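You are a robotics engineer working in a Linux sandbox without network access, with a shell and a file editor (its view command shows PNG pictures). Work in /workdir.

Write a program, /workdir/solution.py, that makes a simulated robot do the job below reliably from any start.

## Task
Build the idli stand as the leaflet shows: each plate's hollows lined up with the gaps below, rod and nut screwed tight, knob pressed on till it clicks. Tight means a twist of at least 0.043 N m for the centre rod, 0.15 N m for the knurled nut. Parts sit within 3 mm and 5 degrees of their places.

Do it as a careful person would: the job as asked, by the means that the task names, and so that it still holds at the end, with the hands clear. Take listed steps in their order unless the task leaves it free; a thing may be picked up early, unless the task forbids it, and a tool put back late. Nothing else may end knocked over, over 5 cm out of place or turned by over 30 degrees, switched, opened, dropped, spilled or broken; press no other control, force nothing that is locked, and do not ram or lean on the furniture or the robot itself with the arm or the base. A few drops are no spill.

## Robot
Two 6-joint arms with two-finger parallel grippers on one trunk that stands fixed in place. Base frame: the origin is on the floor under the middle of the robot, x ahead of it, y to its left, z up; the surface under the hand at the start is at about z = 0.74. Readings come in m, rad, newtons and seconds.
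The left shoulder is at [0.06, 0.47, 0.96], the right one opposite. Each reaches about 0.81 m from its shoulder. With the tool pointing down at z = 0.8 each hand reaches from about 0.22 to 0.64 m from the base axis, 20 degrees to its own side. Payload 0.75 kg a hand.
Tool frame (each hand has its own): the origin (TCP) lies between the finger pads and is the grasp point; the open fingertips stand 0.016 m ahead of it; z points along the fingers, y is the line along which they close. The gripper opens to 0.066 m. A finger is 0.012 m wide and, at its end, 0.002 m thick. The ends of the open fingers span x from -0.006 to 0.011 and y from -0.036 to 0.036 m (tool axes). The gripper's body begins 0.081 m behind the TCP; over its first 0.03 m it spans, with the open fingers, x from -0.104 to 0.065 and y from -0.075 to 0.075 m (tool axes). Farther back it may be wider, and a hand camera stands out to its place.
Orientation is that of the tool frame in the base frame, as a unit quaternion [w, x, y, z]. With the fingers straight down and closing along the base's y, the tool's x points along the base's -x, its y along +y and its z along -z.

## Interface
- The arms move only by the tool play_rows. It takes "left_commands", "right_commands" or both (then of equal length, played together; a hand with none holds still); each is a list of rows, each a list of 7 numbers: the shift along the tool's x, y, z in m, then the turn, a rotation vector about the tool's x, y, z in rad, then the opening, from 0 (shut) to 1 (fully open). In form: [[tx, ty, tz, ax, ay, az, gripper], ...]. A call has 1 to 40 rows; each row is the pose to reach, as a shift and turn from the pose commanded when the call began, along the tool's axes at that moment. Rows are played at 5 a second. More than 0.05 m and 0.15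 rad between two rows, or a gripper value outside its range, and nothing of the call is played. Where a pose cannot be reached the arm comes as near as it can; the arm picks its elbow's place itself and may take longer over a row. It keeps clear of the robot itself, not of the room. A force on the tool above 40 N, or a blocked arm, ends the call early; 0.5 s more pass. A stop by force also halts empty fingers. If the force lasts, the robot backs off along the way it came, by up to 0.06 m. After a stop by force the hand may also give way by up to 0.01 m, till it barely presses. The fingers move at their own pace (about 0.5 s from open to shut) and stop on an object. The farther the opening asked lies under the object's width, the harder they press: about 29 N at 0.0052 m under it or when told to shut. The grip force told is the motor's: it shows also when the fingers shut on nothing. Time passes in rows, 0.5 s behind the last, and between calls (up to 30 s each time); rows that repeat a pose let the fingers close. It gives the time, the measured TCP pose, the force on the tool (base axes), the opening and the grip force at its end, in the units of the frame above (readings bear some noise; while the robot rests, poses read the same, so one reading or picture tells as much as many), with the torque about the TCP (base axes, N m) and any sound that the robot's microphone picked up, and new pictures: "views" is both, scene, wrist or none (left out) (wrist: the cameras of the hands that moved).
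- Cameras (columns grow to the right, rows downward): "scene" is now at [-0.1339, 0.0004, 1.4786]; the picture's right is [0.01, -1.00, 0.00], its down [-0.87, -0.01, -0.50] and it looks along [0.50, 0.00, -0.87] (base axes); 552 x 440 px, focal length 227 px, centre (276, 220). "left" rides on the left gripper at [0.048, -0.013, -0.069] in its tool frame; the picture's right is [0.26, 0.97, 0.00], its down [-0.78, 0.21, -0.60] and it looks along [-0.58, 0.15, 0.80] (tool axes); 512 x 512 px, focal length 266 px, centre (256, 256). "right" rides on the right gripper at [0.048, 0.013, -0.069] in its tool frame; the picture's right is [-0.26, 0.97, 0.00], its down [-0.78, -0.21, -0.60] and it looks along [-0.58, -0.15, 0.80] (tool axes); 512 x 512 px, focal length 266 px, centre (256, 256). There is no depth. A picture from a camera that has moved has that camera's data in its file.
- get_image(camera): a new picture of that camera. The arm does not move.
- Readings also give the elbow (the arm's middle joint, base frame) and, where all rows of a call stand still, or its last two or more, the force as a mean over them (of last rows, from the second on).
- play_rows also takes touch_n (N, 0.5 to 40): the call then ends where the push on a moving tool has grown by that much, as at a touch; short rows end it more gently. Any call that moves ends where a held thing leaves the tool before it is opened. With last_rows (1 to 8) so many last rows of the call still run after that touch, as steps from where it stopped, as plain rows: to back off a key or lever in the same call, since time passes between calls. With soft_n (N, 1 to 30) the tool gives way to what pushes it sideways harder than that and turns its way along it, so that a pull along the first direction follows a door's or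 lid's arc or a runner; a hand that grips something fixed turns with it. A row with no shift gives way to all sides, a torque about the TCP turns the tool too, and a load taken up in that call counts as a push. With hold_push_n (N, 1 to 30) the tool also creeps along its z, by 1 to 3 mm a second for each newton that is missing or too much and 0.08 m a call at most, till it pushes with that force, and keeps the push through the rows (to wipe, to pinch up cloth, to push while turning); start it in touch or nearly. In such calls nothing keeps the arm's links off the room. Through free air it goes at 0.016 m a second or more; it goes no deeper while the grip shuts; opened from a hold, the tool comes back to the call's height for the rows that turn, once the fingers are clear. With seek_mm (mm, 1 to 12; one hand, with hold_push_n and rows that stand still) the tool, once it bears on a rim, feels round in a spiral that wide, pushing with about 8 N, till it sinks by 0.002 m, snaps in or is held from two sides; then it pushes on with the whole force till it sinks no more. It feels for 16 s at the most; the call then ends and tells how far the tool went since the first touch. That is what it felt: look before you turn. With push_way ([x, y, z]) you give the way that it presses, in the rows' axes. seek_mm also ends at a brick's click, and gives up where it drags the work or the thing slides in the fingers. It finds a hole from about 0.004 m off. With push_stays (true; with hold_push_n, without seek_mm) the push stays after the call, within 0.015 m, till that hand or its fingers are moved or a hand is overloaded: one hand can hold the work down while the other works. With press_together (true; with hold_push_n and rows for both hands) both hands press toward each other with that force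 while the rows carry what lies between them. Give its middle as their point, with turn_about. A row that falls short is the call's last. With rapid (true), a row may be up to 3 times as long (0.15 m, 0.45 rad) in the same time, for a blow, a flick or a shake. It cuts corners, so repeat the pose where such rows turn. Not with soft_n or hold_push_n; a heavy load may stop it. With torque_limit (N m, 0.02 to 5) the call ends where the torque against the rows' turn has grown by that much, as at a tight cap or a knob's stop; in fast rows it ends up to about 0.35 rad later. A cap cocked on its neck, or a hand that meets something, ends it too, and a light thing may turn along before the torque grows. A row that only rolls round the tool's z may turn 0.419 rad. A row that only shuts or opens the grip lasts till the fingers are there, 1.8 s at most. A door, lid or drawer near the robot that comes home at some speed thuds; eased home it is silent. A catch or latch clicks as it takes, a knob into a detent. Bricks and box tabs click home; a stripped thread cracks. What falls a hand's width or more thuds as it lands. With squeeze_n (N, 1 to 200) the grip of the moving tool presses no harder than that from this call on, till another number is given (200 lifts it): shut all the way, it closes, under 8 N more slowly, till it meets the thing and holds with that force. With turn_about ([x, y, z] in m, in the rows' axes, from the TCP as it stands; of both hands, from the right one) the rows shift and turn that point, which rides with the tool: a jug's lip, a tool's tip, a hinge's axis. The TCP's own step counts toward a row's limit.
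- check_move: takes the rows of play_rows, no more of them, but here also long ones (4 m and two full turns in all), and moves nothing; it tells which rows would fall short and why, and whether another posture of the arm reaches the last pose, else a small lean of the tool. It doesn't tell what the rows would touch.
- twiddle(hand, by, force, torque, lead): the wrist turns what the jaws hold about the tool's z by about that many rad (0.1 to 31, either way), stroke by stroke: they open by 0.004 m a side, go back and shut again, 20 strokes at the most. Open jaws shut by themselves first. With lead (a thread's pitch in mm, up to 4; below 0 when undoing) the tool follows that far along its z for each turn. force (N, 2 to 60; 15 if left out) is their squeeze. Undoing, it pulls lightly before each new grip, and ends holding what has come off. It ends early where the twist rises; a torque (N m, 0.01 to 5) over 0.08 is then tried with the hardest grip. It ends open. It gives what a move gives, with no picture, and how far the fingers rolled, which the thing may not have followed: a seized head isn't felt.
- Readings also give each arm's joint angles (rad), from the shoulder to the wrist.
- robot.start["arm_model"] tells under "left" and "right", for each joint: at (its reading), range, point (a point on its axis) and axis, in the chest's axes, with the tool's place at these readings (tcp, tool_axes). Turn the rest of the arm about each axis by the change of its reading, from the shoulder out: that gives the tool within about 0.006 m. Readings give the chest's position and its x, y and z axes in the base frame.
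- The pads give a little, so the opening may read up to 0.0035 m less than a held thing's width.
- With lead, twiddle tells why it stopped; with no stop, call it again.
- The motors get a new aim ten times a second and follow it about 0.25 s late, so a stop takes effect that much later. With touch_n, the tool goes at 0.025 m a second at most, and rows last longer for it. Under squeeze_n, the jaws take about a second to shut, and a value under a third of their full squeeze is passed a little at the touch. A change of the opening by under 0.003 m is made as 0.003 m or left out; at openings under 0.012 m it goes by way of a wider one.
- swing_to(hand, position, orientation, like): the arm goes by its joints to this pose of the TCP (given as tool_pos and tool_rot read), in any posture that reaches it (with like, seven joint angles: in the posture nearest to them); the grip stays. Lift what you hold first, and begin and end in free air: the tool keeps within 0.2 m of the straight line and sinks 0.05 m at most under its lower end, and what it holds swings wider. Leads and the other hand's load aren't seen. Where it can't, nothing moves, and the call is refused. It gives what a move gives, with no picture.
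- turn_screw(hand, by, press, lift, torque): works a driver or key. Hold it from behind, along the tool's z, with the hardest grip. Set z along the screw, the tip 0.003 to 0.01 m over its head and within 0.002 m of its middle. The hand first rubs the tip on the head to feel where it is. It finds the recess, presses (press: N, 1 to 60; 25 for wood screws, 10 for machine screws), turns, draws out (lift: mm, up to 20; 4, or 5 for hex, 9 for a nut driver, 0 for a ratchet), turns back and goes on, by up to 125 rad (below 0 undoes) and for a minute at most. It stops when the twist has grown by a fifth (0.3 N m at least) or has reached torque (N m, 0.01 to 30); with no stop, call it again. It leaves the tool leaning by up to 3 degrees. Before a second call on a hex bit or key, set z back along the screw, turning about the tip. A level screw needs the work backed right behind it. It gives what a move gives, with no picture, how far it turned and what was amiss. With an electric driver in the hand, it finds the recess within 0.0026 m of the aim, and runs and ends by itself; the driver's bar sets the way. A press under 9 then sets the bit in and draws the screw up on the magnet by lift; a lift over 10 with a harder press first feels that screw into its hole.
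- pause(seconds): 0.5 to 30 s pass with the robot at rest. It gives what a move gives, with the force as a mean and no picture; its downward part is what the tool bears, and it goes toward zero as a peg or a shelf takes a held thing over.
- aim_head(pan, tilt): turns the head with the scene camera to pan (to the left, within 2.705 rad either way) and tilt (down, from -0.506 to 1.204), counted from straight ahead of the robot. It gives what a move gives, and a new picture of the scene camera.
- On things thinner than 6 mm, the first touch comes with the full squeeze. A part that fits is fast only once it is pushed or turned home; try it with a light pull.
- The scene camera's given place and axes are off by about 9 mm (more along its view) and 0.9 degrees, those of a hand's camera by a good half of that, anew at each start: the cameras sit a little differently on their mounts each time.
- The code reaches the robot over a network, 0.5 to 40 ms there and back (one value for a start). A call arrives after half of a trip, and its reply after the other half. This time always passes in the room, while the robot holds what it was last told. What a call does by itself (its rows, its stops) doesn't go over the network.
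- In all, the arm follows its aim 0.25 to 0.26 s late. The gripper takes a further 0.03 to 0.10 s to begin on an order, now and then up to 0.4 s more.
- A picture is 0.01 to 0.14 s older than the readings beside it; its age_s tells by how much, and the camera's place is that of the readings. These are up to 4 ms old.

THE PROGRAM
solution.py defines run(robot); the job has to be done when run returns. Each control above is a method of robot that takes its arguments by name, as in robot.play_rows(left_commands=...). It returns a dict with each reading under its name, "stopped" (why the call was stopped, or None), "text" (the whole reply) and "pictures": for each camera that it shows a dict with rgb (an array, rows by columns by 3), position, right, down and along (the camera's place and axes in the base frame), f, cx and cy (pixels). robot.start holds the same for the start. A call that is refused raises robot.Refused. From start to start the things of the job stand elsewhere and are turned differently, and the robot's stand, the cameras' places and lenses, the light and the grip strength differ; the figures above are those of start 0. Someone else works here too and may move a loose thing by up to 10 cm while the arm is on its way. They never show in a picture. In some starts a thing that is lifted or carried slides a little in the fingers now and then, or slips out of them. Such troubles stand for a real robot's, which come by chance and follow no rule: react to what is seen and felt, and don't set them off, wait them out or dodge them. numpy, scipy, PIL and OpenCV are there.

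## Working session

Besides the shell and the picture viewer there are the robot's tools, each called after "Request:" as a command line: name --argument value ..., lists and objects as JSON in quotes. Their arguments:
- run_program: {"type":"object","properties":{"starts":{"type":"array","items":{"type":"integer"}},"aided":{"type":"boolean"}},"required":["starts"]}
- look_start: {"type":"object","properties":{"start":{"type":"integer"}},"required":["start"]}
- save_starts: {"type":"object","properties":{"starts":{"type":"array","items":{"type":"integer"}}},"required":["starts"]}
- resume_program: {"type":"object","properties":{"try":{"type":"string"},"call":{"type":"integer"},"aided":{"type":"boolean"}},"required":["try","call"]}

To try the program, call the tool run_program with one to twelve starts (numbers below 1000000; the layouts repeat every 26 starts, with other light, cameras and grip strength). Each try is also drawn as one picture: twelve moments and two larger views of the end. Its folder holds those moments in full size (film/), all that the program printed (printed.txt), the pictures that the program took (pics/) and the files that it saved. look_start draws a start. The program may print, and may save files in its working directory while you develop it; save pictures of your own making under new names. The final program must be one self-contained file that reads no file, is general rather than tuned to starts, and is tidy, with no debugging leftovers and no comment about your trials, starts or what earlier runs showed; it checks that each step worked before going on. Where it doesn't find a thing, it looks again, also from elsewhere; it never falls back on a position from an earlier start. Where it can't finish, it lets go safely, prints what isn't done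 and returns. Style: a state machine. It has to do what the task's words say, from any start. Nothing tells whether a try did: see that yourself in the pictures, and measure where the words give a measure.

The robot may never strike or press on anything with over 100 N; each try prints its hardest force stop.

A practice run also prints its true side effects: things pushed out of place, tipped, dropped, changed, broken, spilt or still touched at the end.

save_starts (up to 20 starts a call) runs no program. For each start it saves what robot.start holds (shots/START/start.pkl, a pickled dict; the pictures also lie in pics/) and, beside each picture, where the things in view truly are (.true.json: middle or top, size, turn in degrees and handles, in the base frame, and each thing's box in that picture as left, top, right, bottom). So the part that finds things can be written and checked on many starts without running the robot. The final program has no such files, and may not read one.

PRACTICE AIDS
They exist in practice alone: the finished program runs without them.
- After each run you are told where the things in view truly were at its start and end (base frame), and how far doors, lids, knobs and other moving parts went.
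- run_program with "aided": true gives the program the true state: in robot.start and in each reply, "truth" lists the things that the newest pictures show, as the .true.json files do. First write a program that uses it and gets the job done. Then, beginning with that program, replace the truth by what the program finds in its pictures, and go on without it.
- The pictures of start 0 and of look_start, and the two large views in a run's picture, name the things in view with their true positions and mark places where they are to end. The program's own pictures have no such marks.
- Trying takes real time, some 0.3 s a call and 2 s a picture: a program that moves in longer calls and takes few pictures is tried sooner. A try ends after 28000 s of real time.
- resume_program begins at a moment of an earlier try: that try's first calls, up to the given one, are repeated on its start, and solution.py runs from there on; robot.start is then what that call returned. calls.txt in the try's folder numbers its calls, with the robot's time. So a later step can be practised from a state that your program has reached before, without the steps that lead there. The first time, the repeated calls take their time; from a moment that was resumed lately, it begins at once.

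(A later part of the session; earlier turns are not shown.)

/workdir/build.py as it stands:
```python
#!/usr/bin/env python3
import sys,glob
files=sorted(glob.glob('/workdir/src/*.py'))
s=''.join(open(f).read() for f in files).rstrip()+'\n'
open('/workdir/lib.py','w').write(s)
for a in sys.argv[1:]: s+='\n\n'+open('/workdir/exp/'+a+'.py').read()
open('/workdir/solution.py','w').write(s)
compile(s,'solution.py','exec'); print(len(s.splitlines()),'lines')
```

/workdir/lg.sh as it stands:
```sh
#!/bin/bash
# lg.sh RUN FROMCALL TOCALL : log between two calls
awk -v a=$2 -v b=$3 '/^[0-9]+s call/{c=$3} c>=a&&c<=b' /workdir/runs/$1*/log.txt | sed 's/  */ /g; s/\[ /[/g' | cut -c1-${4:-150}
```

```bash
cd /workdir && cat src/50_hands.py src/40_route.py exp/log.py
```

```text
# ----------------------------------------------------------------- handling

TIGHT = {ROD: 0.043, NUT: 0.15}              # N m
TWIST_MARGIN = 0.015
BEARING = 5.5                                # N; this keeps the foot from turning along
FAST_STEP, SLOW_STEP = 0.4, 0.03             # rad a row; after a stop in fast rows the wrist swings back
STROKE = 2.7                                 # how far the wrist rolls to either side when screwing
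TOUCH = 5.5                                  # N; friction alone reads as less while an arm sinks
FINGER_END = np.array([9, 0, 16]) * MM       # the corner of the shut fingers that presses


def load_of(hold):
    """Spheres that fill a held part, in the tool frame."""
    spheres = hold.spheres()
    return np.c_[hold.pos + spheres[:, :3] @ hold.rot.T, spheres[:, 3]]


def go_to(arm, world, pos, rot, hold=None):
    goal = arm.joints_for(pos, rot)
    if goal is None:
        raise Trouble("a pose is out of reach")
    travel(arm, world, goal, hold and load_of(hold))


def look_at(arm, world, target, distance, earlier=None):
    """A close picture of the target: from above, or from well aside of an earlier one."""
    def cost(choice):
        q, ray = choice
        aspect = angle_between(ray, -UP) if earlier is None else abs(angle_between(ray, target - earlier.pos) - 0.7)
        return 2 * aspect + 0.3 * np.abs(q - arm.aim).max() + 0.2 * abs(q[5])

    arm.opening = FULL_OPENING
    for farther in (0.0, 0.05, 0.1):
        for q, _ in sorted(viewpoints(arm, world, target, distance + farther), key=cost)[:8]:
            if route(arm, world, q):
                travel(arm, world, q)
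                return arm.look()
    raise Trouble("the %s arm finds no place to look from" % arm.side)


def holds(arm, kind):
    return abs(arm.gap + 1 * MM - 2 * kind.radius) < 2.5 * MM


def check_hold(arm, kind):
    if not holds(arm, kind):
        raise Trouble("the %s is not in the fingers" % kind.name)


def close_on(arm, part, pos, rot):
    """Come down on the part with the fingers just wide enough, and shut them; gives the hold."""
    arm.opening = opening_for(part.kind)
    arm.line(pos + 20 * MM * UP, rot, step=0.012)
    arm.settle(pos + 20 * MM * UP, rot, within=(1.5 * MM, 1.5 * MM, 2.5 * MM))
    arm.line(pos + 3 * MM * UP, rot, step=0.007)
    arm.settle(pos + 0.5 * MM * UP, rot)
    arm.grip(0)
    check_hold(arm, part.kind)
    return hold_of(part, arm.pos, arm.rot)


def seen_hold(hold, view):
    """The hold as this picture of the hand shows it; the part can only have slid down and pivoted between the pads."""
    views, grip = [hand_view(view)], GRIP - hold.pos
    slide, pivot = (34, 0.1) if hold.kind is ROD else (6, 0.3)
    turn = 0.1 * (hold.kind.period > 0)
    doubt = np.array([0.4 * MM, 0.3 * MM, 0.4 * MM, 0.005, pivot / 8, turn])
    slid = [Part(hold.kind, GRIP - rot_y(angle) @ (grip + hold.axis * way * MM), rot_y(angle) @ hold.rot)
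            for way in range(-2, slide + 1) for angle in np.linspace(-pivot, pivot, 21)]
    kept = polish(search([hold], views, doubt * [2, 1, 2, 1, 0.5, 1], 300), views, doubt, hold)
    found = polish(search(slid, views, doubt * [1, 1, 1, 1, 0.4, 1], 3000), views, doubt)
    if found.match > max(kept.match + 0.1, 2 * LEAST_MATCH):
        return found
    return kept if kept.match > 0 else hold


def between_legs(foot, eye, collar):
    """The least shift of the hand that shows the rod's collar against the felt, not against the foot."""
    behind = collar + (collar - eye) * (collar[2] - BOARD_Z) / (eye[2] - collar[2])
    spots = [foot.pos + 0.05 * heading(foot.yaw + a * DEG) for a in (60, 180, 300)]
    return min((at_height(spot - behind, 0) for spot in spots), key=flat)


def lower(arm, pos, rot, step=2 * MM):
    """Step down till the tool is at this height; False if something holds it up."""
    z = arm.pose_at(arm.aim)[0][2]
    stalled = arm.pos[2] - z > 6 * MM
    while arm.pos[2] > pos[2] + 0.5 * MM:
        before, drop = arm.pos[2], np.clip(z - pos[2], 2 * MM, step)
        if before - z > 12 * MM or (stalled and arm.push > TOUCH) or arm.joints_for(at_height(pos, z - drop), rot) is None:
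            return False
        z -= drop
        arm.line(at_height(pos, z), rot, step=max(step / 2, 4 * MM), free=False)
        stalled = before - arm.pos[2] < drop / 2
    return True


def work_down(arm, pos, rot, step=3 * MM):
    """Lower a part on the rod; where it sits up on an edge, stir it in widening circles till it slips on."""
    for radius in np.array([1.0, 1.5, 2.2, 3.0, 1.5]) * MM:
        if lower(arm, pos, rot, step):
            return True
        centre = at_height(pos, arm.pose_at(arm.aim)[0][2])
        circle = np.vstack([ring(8) * radius * np.minimum(np.arange(1, 9) / 3, 1)[:, None], np.zeros(3)])
        path = [arm.joints_for(centre + offset, rot) for offset in circle]
        arm.follow([q for q in path if q is not None])
    return lower(arm, pos, rot, step)


def let_go(arm):
    """Ease off, open the fingers and draw them clear."""
    arm.bear_down(0, arm.q)
    if not arm.opening:
        arm.grip(arm.gap + 16 * MM)
    back = unit(UP - arm.rot[:, 2]) if arm.rot[2, 2] > -0.9 else UP
    for way, distance in ((back, HOVER), (UP, HOVER), (UP, HOVER / 2)):
        path = arm.line_path(arm.aim, arm.pos + way * distance, arm.rot, step=0.012)
        if path:
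            arm.follow(path)
            arm.learn()
            return


def from_above(arm, part):
    """The pose in which a stroke on the rod or the nut begins."""
    rot = tool_rot(bearing(part.pos - SHOULDER[arm.side]), 0, -STROKE)
    return part.pos + UP * (GRIP[2] + (8 * MM if part.kind is ROD else 1.5 * MM)), rot


def stroke(arm, part, span, step):
    """Screw the part in by span, bearing down so that the foot stays; gives the turn, and whether it was too tight."""
    arm.settle(*from_above(arm, part))
    arm.grip(0)
    check_hold(arm, part.kind)
    start = arm.rolled
    arm.bear_down(BEARING, arm.q)
    tight = bool(arm.roll(span, step, torque_limit=TIGHT[part.kind] + TWIST_MARGIN)["stopped"])
    arm.bear_down(0, arm.q)
    turn = arm.rolled - start
    arm.grip(2 * part.kind.radius + 10 * MM)
    arm.roll(-turn)
    return turn, tight


def swivel(arm, centre, span, **options):
    """Swing the tool slowly round an upright axis, the way that screws in, bearing down; True if a twist ended it."""
    turns = [rot_z(-angle) for angle in np.arange(1, span / SLOW_STEP) * SLOW_STEP]
    path = [arm.joints_for(centre + turn @ (arm.pos - centre), turn @ arm.rot) for turn in turns]
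    arm.bear_down(BEARING, arm.q)
    return bool(arm.follow(list(itertools.takewhile(lambda q: q is not None, path)), force=BEARING, **options)["stopped"])
# ------------------------------------------------------------------ routes

VIEW_RAY = unit(np.array([0.0, -0.45, 1.0]))  # where in the picture the fingers hide least


def arm_spheres(arm, q, opening, load=None):
    """Spheres that fill the fingers, from their tips, the hand, what it holds and the forearm."""
    (elbow, wrist, pos), rot = arm.links_at(q)
    fingers = [[x, sign * (opening / 2 + y), z, r] for x, y, z, r in FINGER_BODY for sign in (-1, 1)]
    local = np.vstack([fingers, arm.body] + ([] if load is None else [load]))
    forearm = [[*(wrist + (elbow - wrist) * t), 0.045] for t in np.linspace(0, 1, 7)]
    return np.vstack([np.c_[pos + local[:, :3] @ rot.T, local[:, 3]], forearm])


def raised(arm, q, z):
    """The same posture with the tool lifted to z, drawn in as far as reach demands."""
    pos, rot = arm.pose_at(q)
    inward = unit(at_height(SHOULDER[arm.side] - pos, 0))
    for back in np.arange(0, 0.2, 0.015):
        lifted = arm.joints_for(at_height(pos, max(z, pos[2])) + inward * back, rot)
        if lifted is not None and np.abs(lifted - q)[3:].max() < 1.5:
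            return lifted
    lifted = q.copy()
    lifted[1] -= max(z - pos[2], 0) / flat(pos - SHOULDER[arm.side])
    return lifted


def route(arm, world, goal, load=None):
    """Rows that take the arm to these joints clear of everything; None if there are none."""
    columns = world.columns()

    def room(q):
        if q is not arm.aim and arm.platform_room(q, forward(arm.side, q)[0]) < 0:
            return -1.0
        return world.room(arm_spheres(arm, q, max(arm.opening, arm.gap), load), columns)

    def leg(start, end):
        if np.abs(end - start).max() < 1e-3:
            return []
        return arm.line_path(start, *arm.pose_at(end), step=0.028) or arm.joint_path(start, end)

    def way_out(q, z):
        """From q up to the height z: at once, or else after a first step up or back."""
        pos, rot = arm.pose_at(q)
        least = min(room(q) - 3 * MM, 0.012)
        for step in (None, 0.05 * UP, -0.03 * rot[:, 2], -0.06 * rot[:, 2]):
            drawn = q if step is None else arm.joints_for(pos + step, rot)
            if drawn is not None:
                rows = leg(q, drawn) + leg(drawn, raised(arm, drawn, z))
                if all(room(row) > least for row in rows):
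                    return [q] + rows
        return None

    for z in (0.0, 0.85, 0.9, 0.96, 1.02, 1.08, 1.14, 1.2):
        rise, sink = way_out(arm.aim, z), way_out(goal, z)
        if rise and sink:
            across = arm.joint_path(rise[-1], sink[-1])
            wanted = 0.025 if z or len(across) > 3 else min(room(arm.aim) - 3 * MM, room(goal) - 3 * MM, 0.025)
            if all(room(q) > wanted for q in across[:-1]):
                return rise[1:] + across + sink[-2::-1]
    return None


def travel(arm, world, goal, load=None):
    if arm.drift > 12:
        arm.sync()
    path = route(arm, world, goal, load)
    if path is None:
        raise Trouble("no clear way for the %s arm" % arm.side)
    arm.trim[:] = 0
    arm.follow(path)
    arm.learn()


def viewpoints(arm, world, target, distance, lowest=35 * DEG):
    """Clear postures that look at the target, each with the direction of its view."""
    place, axes = arm.camera_in_tool()
    outward, columns, found = bearing(target - SHOULDER[arm.side]), world.columns(), []
    for yaw in outward + np.arange(-1.5, 1.51, 0.25):
        for tilt in (-0.15, 0.05, 0.25, 0.45, 0.65):
            rot = tool_rot(yaw, tilt)
            ray = rot @ (VIEW_RAY @ axes)
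            q = arm.joints_for(target - ray * distance - rot @ place, rot)
            if (q is not None and -ray[2] > np.sin(lowest)
                    and world.room(arm_spheres(arm, q, FULL_OPENING), columns) > 0.02):
                found.append((q, ray))
    return found


# ---- dev harness
import resource,pickle,io,base64,traceback,sys,time
np.set_printoptions(precision=1,suppress=True,linewidth=190)
CALLS=[0]; NPIC=[0]; LOGV=[]; CKPT={}; JOB=[None]; G=globals(); LOGF=open('log.txt','w',buffering=1)
_print=print
def say(*a,out=False):
    t=' '.join(str(x) for x in a); LOGF.write(t+'\n')
    if out: _print(t)
def print(*a):
    j=JOB[0]; say(f"  !! c{CALLS[0]} b{len(j.world.built) if j.world else 0}",*a,out=True)
class Wrap:
    def __init__(s,r): s.r=r; s.start=r.start; s.Refused=r.Refused; s.last=r.start
    def __getattr__(s,n):
        f=getattr(s.r,n)
        def g(**k):
            if CALLS[0]>1400: say('CALL CAP',out=True); raise Halt
            CALLS[0]+=1; r=f(**k); s.last=r if 'clock' in r else s.last
            x=' / '.join(l for l in r['text'].splitlines() if not l.startswith(('left','right','chest','head','clock','stops so')))
            if x or r['stopped']: say('      >>',x[:300])
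            return r
        return g
class Pk(pickle.Pickler):
    def persistent_id(s,o):
        if isinstance(o,Wrap): return 'robot'
        if isinstance(o,Kind): return o.name.upper()
        if isinstance(o,type) and G.get(o.__name__) is o: return o.__name__
        if isinstance(o,dict) and 'clock' in o: return 'reply'
        if isinstance(o,View): return 'none'
def freeze(o):
    b=io.BytesIO(); Pk(b).dump(o); return b.getvalue()
def thaw(b,robot):
    u=pickle.Unpickler(io.BytesIO(b)); u.persistent_load=lambda n:{'robot':robot,'reply':robot and robot.start,'none':None}[n] if n.islower() else G[n]; return u.load()
def dsc(p):
    t=angle_between(p.axis,UP)/DEG
    return f"{p.kind.name} {p.pos/MM} y{p.yaw/DEG:.0f}"+(f" t{t:.0f}@{bearing(p.axis)/DEG:.0f}" if t>.5 else '')+f" m{p.match:.2f}"
def pitch_of(h): return np.arctan2(-h.rot[0,2],-h.rot[2,2])
def after(owner,name,f):
    get,put=(G.get,G.__setitem__) if owner is None else (lambda n:getattr(owner,n),lambda n,v:setattr(owner,n,v))
    try: old=get(name)
    except AttributeError: return
    if old is None: return
    def new(*a,**k):
        r=old(*a,**k); f(r,*a,**k); return r
    put(name,new)
def tru(r,near=None):
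    for t in r.get('truth') or []:
        if near is None or flat(np.array(t['centre'])-near)<.04 and 'board' not in t['name']: say('        T',t['name'][-6:],(np.array(t['centre'])/MM).round().astype(int),t['yaw'],t['tilt'],t['foot_top_z'])
def _look(v,a):
    j=JOB[0]; LOGV.append(dict(n=NPIC[0],side=a.side,q=v.q,f=v.f,gap=a.gap,state=j.state_name,job=freeze(j),truth=a.reply.get('truth'),call=CALLS[0])); say('    pic',NPIC[0],a.side[0]); NPIC[0]+=1
after(Arm,'look',_look)
def ft(a): return f"F{np.array(a.reply.get(a.side+'_mean force',a.reply[a.side+'_wrist_force']))} Tz{a.reply[a.side+'_ft_torque'][2]:.2f} gap{a.gap/MM:.1f} fg{a.reply[a.side+'_finger_force']}"
STEPS=[]
after(Arm,'line',lambda r,a,pos,rot,**k:k.get('free',True) or STEPS.append('%.0f:%.0f/%.0f'%(a.pos[2]/MM,(a.pos[2]-pos[2])/MM,a.push)))
after(None,'lower',lambda r,a,pos,rot,*x,**k:(say('    lower z%.1f'%(pos[2]/MM),r,(a.pos-pos)/MM,*STEPS),STEPS.clear()))
after(None,'seen_hold',lambda r,h,v:say('    hold',r.pos/MM,'by',(r.pos-h.pos)/MM,vector_of(r.rot@h.rot.T)/DEG,'m%.2f'%r.match,err(carried(r,v.arm.pos,v.arm.rot),v.arm.reply)))
after(Arm,'settle',lambda r,a,pos,rot,**k:say('    settle',r/MM,'%.1fdeg'%(np.linalg.norm(vector_of(rot@a.rot.T))/DEG)))
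after(Arm,'grip',lambda r,a,o,**k:say('    grip %.0f z%.1f'%(o/MM,a.pos[2]/MM),ft(a)))
after(None,'swivel',lambda r,a,c,s,**k:say('    swivel',s,r,a.pos/MM,ft(a)))
after(Arm,'roll',lambda r,a,o,*x,**k:o>0 and say('    roll %.2f -> %.2f'%(o,a.rolled),a.pos/MM,ft(a)))
after(None,'travel',lambda r,a,w,q,*k:say('    travel miss',(a.pos-a.pose_at(q)[0])/MM) if np.linalg.norm(a.pos-a.pose_at(q)[0])>.005 else None)
def err(p,reply):
    T=[t for t in reply.get('truth') or [] if p.kind.name in t['name'] and not (p.kind is ROD and 'board' in t['name'])]
    if not T: return ''
    def c(t): return np.array(t['centre'])+(.0135*heading((t['yaw']+90)*DEG) if p.kind is FOOT else 0)
    t=min(T,key=lambda t:np.linalg.norm((c(t)-p.pos+[0,0,.006*(p.kind is PLATE)])*[1,1,.5]))
    y=f" dy{wrap(p.yaw/DEG-t['yaw']-(90 if p.kind is PLATE else -90),120):.0f}" if p.kind.period else ''
    return f" ERR {((p.pos-c(t))/MM)[:2]}{y} tt{t['tilt']} z{t['foot_top_z']}"
after(Job,'sight',lambda r,j,p,v,*k:say('    saw',dsc(p),err(p,v[-1].arm.reply)))
after(Job,'see_stand',lambda r,j,a,*x,**k:(say('    stand',dsc(r),err(r,a.reply),'mis%.1f'%(j.misturn()/DEG)),VERBOSE and tru(a.reply,r.pos)))
after(Job,'choose',lambda r,j:j.plan and say('    plan',j.plan.arm.side,dsc(j.plan.part),'pitch %.2f cost %.1f'%(pitch_of(j.plan.hold),j.plan.cost),'' if j.plan.final else 'aside '+dsc(j.plan.goal)))
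after(None,'calibrate',lambda r,*a:say('    calibrated',r[0]/MM,'%.2f'%r[1]))
after(Job,'survey',lambda r,j:[say('    found',dsc(p)) for p in j.world.loose])
VERBOSE=False; RESUME=None; STOP=lambda j,s:False
def dump(): pickle.dump(dict(views=LOGV,ckpt=CKPT),open('log.pkl','wb'))
class Halt(BaseException): pass
def hook(name):
    old=getattr(Job,name)
    def new(j):
        j.state_name=name; n=len(j.world.built) if j.world else 0
        CKPT[CALLS[0]]=CKPT.get(CALLS[0]) or (name,freeze(j)); say(f"{j.robot.last['clock']:.0f}s call {CALLS[0]} {name.upper()} built {n}")
        if name=='choose': dump()
        if STOP(j,name): raise Halt
        return old(j)
    setattr(Job,name,new)
def run(robot):
    for s in State:
        if hasattr(Job,s.name.lower()) and s.name!='DONE': hook(s.name.lower())
    robot=Wrap(robot); t0=time.process_time()
    try:
        if RESUME:
            CALLS[0]=RESUME[0]; JOB[0]=j=thaw(base64.b64decode(RESUME[2]),robot)
            for a in j.arms: a.note(robot.start)
            G.get('PREP',lambda j:None)(j)
            j.run(State[RESUME[1].upper()])
        else: JOB[0]=j=Job(robot); j.state_name=''; j.run()
    except Halt: pass
    except Exception: say(traceback.format_exc()[-700:],out=True)
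    say('END built',len(j.world.built) if j.world else 0,'calls',CALLS[0],'pics',NPIC[0],'clock %.0f cpu %.0f mem %d'%(robot.last['clock'],time.process_time()-t0,resource.getrusage(0).ru_maxrss//1024),out=True)
    dump()
```

```bash
cd /workdir && ./build.py log && python3 -c "import ast;ast.parse(open('solution.py').read())" && echo ok
```

```text
2099 lines
ok
```

Request:
run_program --starts '[1,3,7,8,9,16,19,20]' --aided true

```text
start 1: the program ran to its end; ended at 264 s after 140 calls; force stops 1, the hardest at 40 N; side effects: none; picture: runs/045_start1/film.png
truly, at the start (base frame, m): three-legged stand foot middle [0.514, 0.028, 0.766], turned 179.0 degrees; idli plate middle [0.529, 0.4, 0.764], turned -80.0 degrees; spacer sleeve middle [0.316, 0.208, 0.759], turned -3.0 degrees; idli plate middle [0.357, 0.394, 0.764], turned -15.0 degrees; spacer sleeve middle [0.301, 0.123, 0.759], turned -98.0 degrees; idli plate middle [0.52, 0.225, 0.764], turned -50.0 degrees; spacer sleeve middle [0.4, -0.172, 0.759], turned 3.0 degrees; idli plate middle [0.568, -0.307, 0.764], turned -109.0 degrees; spacer sleeve middle [0.322, 0.074, 0.759], turned 135.0 degrees; idli plate middle [0.326, -0.38, 0.761], turned -146.0 degrees; spacer sleeve middle [0.338, 0.013, 0.759], turned -91.0 degrees; wide washer middle [0.447, -0.086, 0.763], turned -90.0 degrees; centre rod middle [0.345, 0.174, 0.845], turned -90.0 degrees; knurled nut middle [0.625, -0.114, 0.752], turned -57.0 degrees; black lifting knob middle [0.374, -0.08, 0.765], turned -37.0 degrees; green work board middle [0.446, 0.049, 0.755], turned -90.0 degrees
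truly, at the end (base frame, m): three-legged stand foot middle [0.454, 0.144, 0.773], turned 173.0 degrees; idli plate middle [0.529, 0.4, 0.764], turned -80.0 degrees; idli plate middle [0.357, 0.394, 0.764], turned -15.0 degrees; idli plate middle [0.521, 0.227, 0.764], turned -50.0 degrees; spacer sleeve middle [0.4, -0.172, 0.759], turned 3.0 degrees; idli plate middle [0.568, -0.307, 0.764], turned -109.0 degrees; idli plate middle [0.326, -0.38, 0.761], turned -145.0 degrees; wide washer middle [0.447, -0.086, 0.763], turned -90.0 degrees; centre rod middle [0.451, 0.118, 0.876], turned -98.0 degrees; black lifting knob middle [0.374, -0.08, 0.765], turned -37.0 degrees
  !! c115 b1 PLANT_ROD: the left arm was stopped: stopped in row 2 (left hand): the force on the tool passed its limit at 40 N (the readings are from after the stop); the commanded pose is now the measured one
  !! c118 b1 PLANT_ROD: the stand is not where it was
  !! c120 b1 PLANT_ROD: the stand is not where it was
  !! c122 b1 PLANT_ROD: the stand is not where it was
  !! c124 b1 PLANT_ROD: the stand is not where it was
  !! c126 b1 PLANT_ROD: the stand is not where it was
  !! c128 b1 PLANT_ROD: the stand is not where it was
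  !! c131 b1 PLANT_ROD: the stand is not where it was
  !! c131 b1 Not done: rod not put on, plate not put on, sleeve not put on, plate not put on, sleeve not put on, plate not put on, sleeve not put on, plate not put on, sleeve not put on, plate not put on, sleeve not put on, washer not put on, nut not put on, knob not put on
END built 1 calls 140 pics 37 clock 264 cpu 42 mem 202

start 3: the program ran to its end; ended at 1875 s after 946 calls; force stops 0; side effects: none; picture: runs/045_start3/film.png
truly, at the start (base frame, m): three-legged stand foot middle [0.523, -0.106, 0.766], turned -89.0 degrees; idli plate middle [0.577, 0.244, 0.764], turned -79.0 degrees; spacer sleeve middle [0.315, 0.003, 0.747], turned -153.0 degrees; idli plate middle [0.373, 0.301, 0.763], turned 113.0 degrees; spacer sleeve middle [0.342, -0.101, 0.759], turned 6.0 degrees; idli plate middle [0.568, 0.069, 0.764], turned -49.0 degrees; idli plate middle [0.63, -0.521, 0.762], turned -62.0 degrees; spacer sleeve middle [0.369, -0.339, 0.759], turned 80.0 degrees; idli plate middle [0.401, -0.546, 0.761], turned -86.0 degrees; spacer sleeve middle [0.404, -0.427, 0.759], turned -87.0 degrees; wide washer middle [0.497, -0.242, 0.763], turned -89.0 degrees; centre rod middle [0.394, 0.017, 0.845], turned -89.0 degrees; knurled nut middle [0.562, -0.211, 0.758], turned 152.0 degrees; black lifting knob middle [0.379, -0.222, 0.765], turned -126.0 degrees; green work board middle [0.496, -0.107, 0.755], turned -89.0 degrees
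truly, at the end (base frame, m): idli plate middle [0.435, 0.142, 0.819], turned -88.0 degrees; idli plate middle [0.435, 0.143, 0.847], turned 92.0 degrees; idli plate middle [0.435, 0.142, 0.791], turned -29.0 degrees; idli plate middle [0.435, 0.143, 0.875], turned 33.0 degrees; idli plate middle [0.435, 0.143, 0.903], turned -148.0 degrees; wide washer middle [0.497, -0.242, 0.763], turned -89.0 degrees; knurled nut middle [0.562, -0.211, 0.758], turned 152.0 degrees; black lifting knob middle [0.379, -0.222, 0.765], turned -126.0 degrees
  !! c627 b10 THREAD: the plate doesn't sit where it belongs
  !! c679 b11 CHOOSE: there is no way to bring the sleeve
  !! c717 b11 CHOOSE: there is no way to bring the sleeve
  !! c755 b11 CHOOSE: there is no way to bring the sleeve
  !! c793 b11 CHOOSE: there is no way to bring the sleeve
  !! c831 b11 CHOOSE: there is no way to bring the sleeve
  !! c869 b11 CHOOSE: there is no way to bring the sleeve
  !! c907 b11 CHOOSE: there is no way to bring the sleeve
  !! c945 b11 CHOOSE: there is no way to bring the sleeve
  !! c945 b11 Not done: sleeve not put on, washer not put on, nut not put on, knob not put on
END built 11 calls 946 pics 195 clock 1875 cpu 182 mem 201

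start 7: the program ran to its end; ended at 1601 s after 898 calls; force stops 0; side effects: none; picture: runs/045_start7/film.png
truly, at the start (base frame, m): three-legged stand foot middle [0.472, -0.1, 0.766], turned -90.0 degrees; idli plate middle [0.531, 0.25, 0.764], turned -80.0 degrees; spacer sleeve middle [0.388, -0.038, 0.759], turned -95.0 degrees; idli plate middle [0.359, 0.245, 0.764], turned -15.0 degrees; spacer sleeve middle [0.289, 0.111, 0.759], turned -27.0 degrees; idli plate middle [0.52, 0.075, 0.764], turned -50.0 degrees; spacer sleeve middle [0.309, 0.034, 0.759], turned 44.0 degrees; idli plate middle [0.514, -0.5, 0.764], turned -164.0 degrees; spacer sleeve middle [0.26, -0.188, 0.748], turned 94.0 degrees; idli plate middle [0.338, -0.456, 0.764], turned -1.0 degrees; spacer sleeve middle [0.582, -0.269, 0.759], turned -163.0 degrees; wide washer middle [0.445, -0.235, 0.763], turned -90.0 degrees; centre rod middle [0.345, 0.025, 0.845], turned -90.0 degrees; knurled nut middle [0.525, -0.202, 0.758], turned -20.0 degrees; black lifting knob middle [0.323, -0.075, 0.765], turned -68.0 degrees; green work board middle [0.445, -0.1, 0.755], turned -90.0 degrees
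truly, at the end (base frame, m): idli plate middle [0.439, -0.131, 0.847], turned -60.0 degrees; idli plate middle [0.439, -0.131, 0.903], turned 179.0 degrees; idli plate middle [0.438, -0.132, 0.791], turned -60.0 degrees; idli plate middle [0.439, -0.132, 0.819], turned -120.0 degrees; idli plate middle [0.439, -0.131, 0.875], turned -1.0 degrees; centre rod middle [0.439, -0.131, 0.865], turned -113.0 degrees; knurled nut middle [0.439, -0.131, 0.938], turned -154.0 degrees; black lifting knob middle [0.439, -0.131, 0.96], turned 36.0 degrees
  !! c600 b10 THREAD: the plate doesn't sit where it belongs
END built 15 calls 898 pics 101 clock 1601 cpu 160 mem 202

start 8: the program ran to its end; ended at 1567 s after 917 calls; force stops 0; side effects: none; picture: runs/045_start8/film.png
truly, at the start (base frame, m): three-legged stand foot middle [0.466, -0.089, 0.766], turned -6.0 degrees; idli plate middle [0.625, 0.277, 0.764], turned -80.0 degrees; spacer sleeve middle [0.351, 0.11, 0.748], turned 90.0 degrees; idli plate middle [0.453, 0.271, 0.764], turned -15.0 degrees; spacer sleeve middle [0.547, 0.1, 0.759], turned -138.0 degrees; idli plate middle [0.634, -0.075, 0.764], turned 93.0 degrees; spacer sleeve middle [0.406, -0.004, 0.759], turned 66.0 degrees; idli plate middle [0.665, -0.459, 0.764], turned 23.0 degrees; spacer sleeve middle [0.699, -0.231, 0.759], turned 127.0 degrees; idli plate middle [0.428, -0.456, 0.764], turned -64.0 degrees; spacer sleeve middle [0.653, -0.21, 0.759], turned -53.0 degrees; wide washer middle [0.54, -0.209, 0.763], turned -90.0 degrees; centre rod middle [0.44, 0.051, 0.845], turned -90.0 degrees; knurled nut middle [0.646, -0.316, 0.758], turned 120.0 degrees; black lifting knob middle [0.482, -0.322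, 0.765], turned 95.0 degrees; green work board middle [0.54, -0.074, 0.755], turned -90.0 degrees
truly, at the end (base frame, m): idli plate middle [0.422, -0.124, 0.847], turned -30.0 degrees; idli plate middle [0.422, -0.124, 0.875], turned 151.0 degrees; spacer sleeve middle [0.422, -0.124, 0.922], turned -75.0 degrees; idli plate middle [0.421, -0.124, 0.791], turned -28.0 degrees; idli plate middle [0.422, -0.123, 0.819], turned -89.0 degrees; idli plate middle [0.422, -0.124, 0.903], turned -30.0 degrees; centre rod middle [0.422, -0.123, 0.865], turned -118.0 degrees; knurled nut middle [0.422, -0.123, 0.938], turned 103.0 degrees; black lifting knob middle [0.422, -0.123, 0.96], turned 117.0 degrees
  !! c553 b9 THREAD: the sleeve doesn't sit where it belongs
END built 15 calls 917 pics 99 clock 1567 cpu 153 mem 202

start 9: the program ran to its end; ended at 1615 s after 931 calls; force stops 0; side effects: none; picture: runs/045_start9/film.png
truly, at the start (base frame, m): three-legged stand foot middle [0.501, -0.016, 0.766], turned -100.0 degrees; idli plate middle [0.583, 0.364, 0.764], turned -80.0 degrees; spacer sleeve middle [0.642, 0.176, 0.759], turned 179.0 degrees; idli plate middle [0.393, 0.366, 0.764], turned -69.0 degrees; spacer sleeve middle [0.388, -0.015, 0.759], turned -44.0 degrees; idli plate middle [0.532, 0.179, 0.764], turned -2.0 degrees; spacer sleeve middle [0.428, 0.223, 0.759], turned 133.0 degrees; idli plate middle [0.648, -0.272, 0.763], turned -65.0 degrees; spacer sleeve middle [0.443, -0.133, 0.759], turned 149.0 degrees; idli plate middle [0.396, -0.397, 0.763], turned -71.0 degrees; spacer sleeve middle [0.31, -0.024, 0.747], turned -142.0 degrees; wide washer middle [0.499, -0.121, 0.763], turned -90.0 degrees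; centre rod middle [0.398, 0.139, 0.845], turned -90.0 degrees; knurled nut middle [0.315, -0.189, 0.754], turned 89.0 degrees; black lifting knob middle [0.632, 0.009, 0.765], turned -96.0 degrees; green work board middle [0.499, 0.014, 0.755], turned -90.0 degrees
truly, at the end (base frame, m): idli plate middle [0.378, 0.069, 0.819], turned 26.0 degrees; idli plate middle [0.379, 0.069, 0.903], turned -155.0 degrees; idli plate middle [0.379, 0.068, 0.791], turned 85.0 degrees; idli plate middle [0.379, 0.069, 0.847], turned -33.0 degrees; idli plate middle [0.379, 0.069, 0.875], turned 25.0 degrees; knurled nut middle [0.379, 0.069, 0.938], turned -30.0 degrees; black lifting knob middle [0.379, 0.069, 0.96], turned -11.0 degrees
  !! c333 b3 THREAD: the sleeve doesn't sit where it belongs
END built 15 calls 931 pics 103 clock 1615 cpu 172 mem 202

start 16: the program ran to its end; ended at 1884 s after 1072 calls; force stops 0; side effects: none; picture: runs/045_start16/film.png
truly, at the start (base frame, m): three-legged stand foot middle [0.528, 0.029, 0.766], turned 24.0 degrees; idli plate middle [0.531, 0.4, 0.764], turned -80.0 degrees; spacer sleeve middle [0.312, 0.193, 0.759], turned -59.0 degrees; idli plate middle [0.359, 0.395, 0.764], turned -15.0 degrees; spacer sleeve middle [0.264, -0.032, 0.747], turned 2.0 degrees; idli plate middle [0.52, 0.225, 0.764], turned -50.0 degrees; spacer sleeve middle [0.526, -0.183, 0.759], turned 69.0 degrees; idli plate middle [0.606, -0.302, 0.762], turned -94.0 degrees; spacer sleeve middle [0.562, -0.093, 0.759], turned 92.0 degrees; idli plate middle [0.334, -0.31, 0.764], turned -177.0 degrees; spacer sleeve middle [0.317, -0.082, 0.759], turned 96.0 degrees; wide washer middle [0.445, -0.085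, 0.763], turned -90.0 degrees; centre rod middle [0.345, 0.175, 0.845], turned -90.0 degrees; knurled nut middle [0.515, -0.124, 0.758], turned 71.0 degrees; black lifting knob middle [0.667, -0.111, 0.753], turned 144.0 degrees; green work board middle [0.445, 0.05, 0.755], turned -90.0 degrees
truly, at the end (base frame, m): idli plate middle [0.365, 0.076, 0.847], turned -127.0 degrees; idli plate middle [0.365, 0.075, 0.903], turned -128.0 degrees; idli plate middle [0.365, 0.075, 0.791], turned 113.0 degrees; idli plate middle [0.364, 0.076, 0.819], turned -67.0 degrees; idli plate middle [0.365, 0.075, 0.875], turned 173.0 degrees; knurled nut middle [0.364, 0.075, 0.938], turned 2.0 degrees; black lifting knob middle [0.364, 0.075, 0.96], turned 4.0 degrees
  !! c565 b9 THREAD: the sleeve doesn't go over the tip
  !! c786 b13 THREAD: the nut doesn't go over the tip
  !! c983 b14 PICK: the knob is not where it was
END built 15 calls 1072 pics 128 clock 1884 cpu 187 mem 201

start 19: the program ran to its end; ended at 2127 s after 1099 calls; force stops 0; side effects: none; picture: runs/045_start19/film.png
truly, at the start (base frame, m): three-legged stand foot middle [0.509, -0.022, 0.766], turned -70.0 degrees; idli plate middle [0.582, 0.357, 0.764], turned -80.0 degrees; spacer sleeve middle [0.317, -0.026, 0.747], turned -161.0 degrees; idli plate middle [0.41, 0.35, 0.764], turned -15.0 degrees; spacer sleeve middle [0.369, 0.206, 0.759], turned 57.0 degrees; idli plate middle [0.56, 0.152, 0.764], turned -96.0 degrees; spacer sleeve middle [0.313, -0.111, 0.748], turned -91.0 degrees; idli plate middle [0.581, -0.379, 0.764], turned -2.0 degrees; spacer sleeve middle [0.387, 0.029, 0.759], turned 91.0 degrees; idli plate middle [0.38, -0.311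, 0.764], turned -89.0 degrees; spacer sleeve middle [0.63, -0.108, 0.759], turned -110.0 degrees; wide washer middle [0.5, -0.129, 0.763], turned -90.0 degrees; centre rod middle [0.398, 0.13, 0.845], turned -90.0 degrees; knurled nut middle [0.644, -0.171, 0.758], turned -115.0 degrees; black lifting knob middle [0.386, -0.063, 0.765], turned -163.0 degrees; green work board middle [0.499, 0.006, 0.755], turned -90.0 degrees
truly, at the end (base frame, m): idli plate middle [0.383, 0.076, 0.847], turned 89.0 degrees; idli plate middle [0.383, 0.076, 0.903], turned -32.0 degrees; idli plate middle [0.383, 0.075, 0.791], turned -151.0 degrees; idli plate middle [0.383, 0.076, 0.819], turned -91.0 degrees; idli plate middle [0.383, 0.076, 0.875], turned 27.0 degrees; knurled nut middle [0.644, -0.171, 0.758], turned -115.0 degrees; black lifting knob middle [0.386, -0.063, 0.765], turned -163.0 degrees
  !! c58 b0 PICK: the sleeve is not where it was
  !! c830 b12 THREAD: the washer is not in the fingers
  !! c870 b12 CHOOSE: no washer is to be seen
  !! c908 b12 CHOOSE: no washer is to be seen
  !! c946 b12 CHOOSE: no washer is to be seen
  !! c984 b12 CHOOSE: no washer is to be seen
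  !! c1022 b12 CHOOSE: no washer is to be seen
  !! c1060 b12 CHOOSE: no washer is to be seen
  !! c1098 b12 CHOOSE: no washer is to be seen
  !! c1098 b12 Not done: washer not put on, nut not put on, knob not put on
END built 12 calls 1099 pics 219 clock 2127 cpu 216 mem 202

start 20: the program ran to its end; ended at 2013 s after 1041 calls; force stops 0; side effects: none; picture: runs/045_start20/film.png
truly, at the start (base frame, m): three-legged stand foot middle [0.539, -0.122, 0.766], turned 90.0 degrees; idli plate middle [0.62, 0.251, 0.764], turned -80.0 degrees; spacer sleeve middle [0.476, 0.053, 0.759], turned 74.0 degrees; idli plate middle [0.448, 0.245, 0.764], turned -15.0 degrees; spacer sleeve middle [0.357, -0.054, 0.748], turned -89.0 degrees; idli plate middle [0.61, 0.076, 0.764], turned -50.0 degrees; spacer sleeve middle [0.647, -0.316, 0.759], turned -19.0 degrees; idli plate middle [0.676, -0.453, 0.764], turned 174.0 degrees; spacer sleeve middle [0.455, -0.177, 0.759], turned -180.0 degrees; idli plate middle [0.422, -0.449, 0.764], turned -92.0 degrees; spacer sleeve middle [0.604, -0.212, 0.759], turned 19.0 degrees; wide washer middle [0.537, -0.235, 0.763], turned -90.0 degrees; centre rod middle [0.435, 0.025, 0.845], turned -90.0 degrees; knurled nut middle [0.433, -0.032, 0.758], turned 53.0 degrees; black lifting knob middle [0.666, -0.177, 0.765], turned 61.0 degrees; green work board middle [0.536, -0.1, 0.755], turned -90.0 degrees
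truly, at the end (base frame, m): idli plate middle [0.423, -0.149, 0.875], turned -93.0 degrees; idli plate middle [0.423, -0.149, 0.847], turned 86.0 degrees; idli plate middle [0.422, -0.149, 0.903], turned -1.0 degrees; idli plate middle [0.423, -0.148, 0.791], turned -154.0 degrees; idli plate middle [0.423, -0.148, 0.819], turned 146.0 degrees; knurled nut middle [0.433, -0.032, 0.758], turned 53.0 degrees; black lifting knob middle [0.666, -0.177, 0.765], turned 61.0 degrees
  !! c645 b11 ALIGN: the right arm was stopped: stopped in row 3 (right hand): the held thing left the tool; the commanded pose is now the measured one
  !! c772 b12 THREAD: the washer doesn't go over the tip
  !! c812 b12 CHOOSE: no washer is to be seen
  !! c850 b12 CHOOSE: no washer is to be seen
  !! c888 b12 CHOOSE: no washer is to be seen
  !! c926 b12 CHOOSE: no washer is to be seen
  !! c964 b12 CHOOSE: no washer is to be seen
  !! c1002 b12 CHOOSE: no washer is to be seen
  !! c1040 b12 CHOOSE: no washer is to be seen
  !! c1040 b12 Not done: washer not put on, nut not put on, knob not put on
END built 12 calls 1041 pics 215 clock 2013 cpu 196 mem 203
```

```bash
cd /workdir && ./lg.sh 045_start1 85 120 230
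```

```text
177s call 86 INSPECT built 1
 pic 25 r
 stand foot [436.6 93.3 773.8] y79 m0.79 ERR [-1.8 1.5] dy0 tt0 z[0.752, 0.78] mis0.0
180s call 89 CHOOSE built 1
 plan left rod [342. 174.1 902. ] y0 m0.00 pitch 0.26 cost 0.0 
180s call 89 PICK built 1
 pic 26 l
 stand foot [436.6 92.1 773.8] y79 m0.73 ERR [-1.8 0.3] dy0 tt0 z[0.752, 0.78] mis0.0
 pic 27 l
 saw rod [342.2 173.1 902. ] y0 m0.67 ERR [-2.8 -0.9] tt0 z[0.752, 0.938]
 pic 28 l
 saw rod [342.2 173.1 902. ] y0 m0.67 ERR [-2.8 -0.9] tt0 z[0.752, 0.938]
 settle [0.3 -0.8 0.8] 0.3deg
 settle [-0.1 -0.4 0. ] 0.2deg
 grip 0 z915.2 F[1.7 -1.1 5.9] Tz0.03 gap6.7 fg32.6
210s call 102 PLANT_ROD built 1
 pic 29 l
 hold [4.3 0. 12.6] by [0.3 0. -0. ] [-0. 2. 0.] m0.24 ERR [-2.1 1. ] tt0 z[0.803, 0.988]
 stand foot [436. 92.9 774. ] y80 m0.51 ERR [-2.4 1.2] dy1 tt0 z[0.752, 0.78] mis0.0
 >> stopped in row 2 (left hand): the force on the tool passed its limit at 40 N (the readings are from after the stop); the commanded pose is now the measured one
 !! c115 b1 PLANT_ROD: the left arm was stopped: stopped in row 2 (left hand): the force on the tool passed its limit at 40 N (the readings are from after the stop); the commanded pose is now the measured one
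225s call 115 RECOVER built 1
226s call 116 PLANT_ROD built 1
 pic 30 l
 hold [4.2 0. 12.6] by [-0.1 0. 0. ] [0.1 -1. -0. ] m0.24 ERR [0.7 -1.4] tt1 z[0.811, 0.997]
 !! c118 b1 PLANT_ROD: the stand is not where it was
228s call 118 RECOVER built 1
228s call 118 PLANT_ROD built 1
 pic 31 l
 hold [4.2 0. 12.6] by [-0. 0. -0.] [-0.1 -0.3 -0. ] m0.24 ERR [1. -2.9] tt2 z[0.81, 0.996]
 !! c120 b1 PLANT_ROD: the stand is not where it was
231s call 120 RECOVER built 1
231s call 120 PLANT_ROD built 1
 pic 32 l
 hold [4.2 0. 12.6] by [0. -0. 0.] [0. 0. -0.] m0.23 ERR [0.4 -2.9] tt2 z[0.81, 0.996]
 !! c122 b1 PLANT_ROD: the stand is not where it was
207s call 96 SET_DOWN built 0
 pic 27 l
 hold [4.6 -0. 14. ] by [-0. -0. -0.1] [-0.3 -0.2 -0.4] m0.57 ERR [-2.2 0.5] dy-0 tt0 z[0.795, 0.825]
 settle [0.6 -0.7 0.4] 0.3deg
 lower z786.7 False [-0.8 0.9 2. ] 789:-1/1 789:2/3 789:3/7
 grip 39 z788.3 F[1. -2.5 -1. ] Tz0.10 gap38.4 fg0.1
221s call 106 INSPECT built 1
 pic 28 l
 stand foot [360.1 72.1 773.9] y20 m0.46 ERR [-2.3 1.9] dy-1 tt0 z[0.752, 0.78] mis0.0
225s call 108 CHOOSE built 1
 plan left rod [342.6 176.7 902. ] y0 m0.00 pitch 0.00 cost 0.0 
225s call 108 PICK built 1
 pic 29 l
 saw rod [343.1 175.4 902. ] y0 m0.60 ERR [-1.9 0.4] tt0 z[0.752, 0.938]
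 pic 30 l
 saw rod [343.1 175.4 902. ] y0 m0.60 ERR [-1.9 0.4] tt0 z[0.752, 0.938]
 settle [-0.6 1. -0.3] 0.3deg
 settle [0.2 0. 1. ] 0.3deg
 grip 0 z913.8 F[1.2 -1.4 4.1] Tz0.01 gap6.7 fg31.1
245s call 118 PLANT_ROD built 1
 pic 31 l
 hold [3.2 -0. 11.8] by [-0.1 -0. 0. ] [0. -0.5 0. ] m0.53 ERR [-2.3 0.5] tt0 z[0.824, 1.009]
 stand foot [360.8 71.4 774. ] y20 m0.39 ERR [-1.6 1.2] dy-1 tt0 z[0.752, 0.78] mis0.0
 settle [0.5 0.5 0.4] 0.1deg
 lower z935.8 False [0.4 -0.4 5.2] 946:-0/1 944:1/2 941:1/1 941:4/10
 pic 32 l
 lower z940.0 False [0.7 0.1 1.2] 953:2/0 946:-0/1 941:0/4 941:2/5 941:4/11
 grip 23 z941.4 F[3. -4.1 -0.8] Tz-0.03 gap22.8 fg0.0
243s call 96 CHOOSE built 0
 plan right sleeve [366.7 -19.7 759.4] y0 m0.00 pitch 0.00 cost 0.1 aside sleeve [441.8 -213.3 759.4] y40 m0.00
243s call 96 PICK built 0
 pic 40 r
 saw sleeve [367.1 -20. 760.3] y-177 t168@-28 m0.47 ERR [3.1 1. ] tt0 z[0.752, 0.767]
 pic 41 r
 saw sleeve [365.9 -19.2 759.6] y-0 m0.44 ERR [1.9 1.8] tt0 z[0.752, 0.767]
 settle [0.6 -0.6 -1.2] 0.2deg
 settle [0.1 -0.3 0.5] 0.4deg
 grip 0 z772.1 F[-4.7 -6.9 1.9] Tz0.03 gap14.8 fg25.0
269s call 105 SET_DOWN built 0
 pic 42 r
 hold [3.8 -0. 12.3] by [-0.3 -0. -0.2] [0. -0.8 0. ] m0.51 ERR [1. 1.5] tt0 z[0.797, 0.812]
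 settle [0.4 -0.3 0. ] 0.2deg
 lower z769.7 False [0.7 1.2 1.4] 775:1/0 771:1/3 771:3/5 771:4/9
 grip 31 z771.2 F[0. -0.4 0.3] Tz-0.06 gap30.8 fg0.0
284s call 115 CHOOSE built 0
 plan right sleeve [318.7 -24. 747.4] y0 m0.00 pitch 0.00 cost 0.2 aside sleeve [361.4 -133.8 759.4] y50 m0.00
284s call 115 PICK built 0
 pic 43 r
 saw sleeve [319.1 -23.2 748.9] y-180 t172@84 m0.40 ERR [2.1 2.8] tt0 z[0.74, 0.755]
 pic 44 r
 saw sleeve [319. -24.1 748. ] y180 t179@155 m0.48 ERR [2. 1.9] tt0 z[0.74, 0.755]
 settle [-0.6 -0.2 -0.7] 0.4deg
 settle [0.6 0.5 -0.6] 0.2deg
 grip 0 z761.8 F[3.8 7. -1. ] Tz0.02 gap14.8 fg25.2
```

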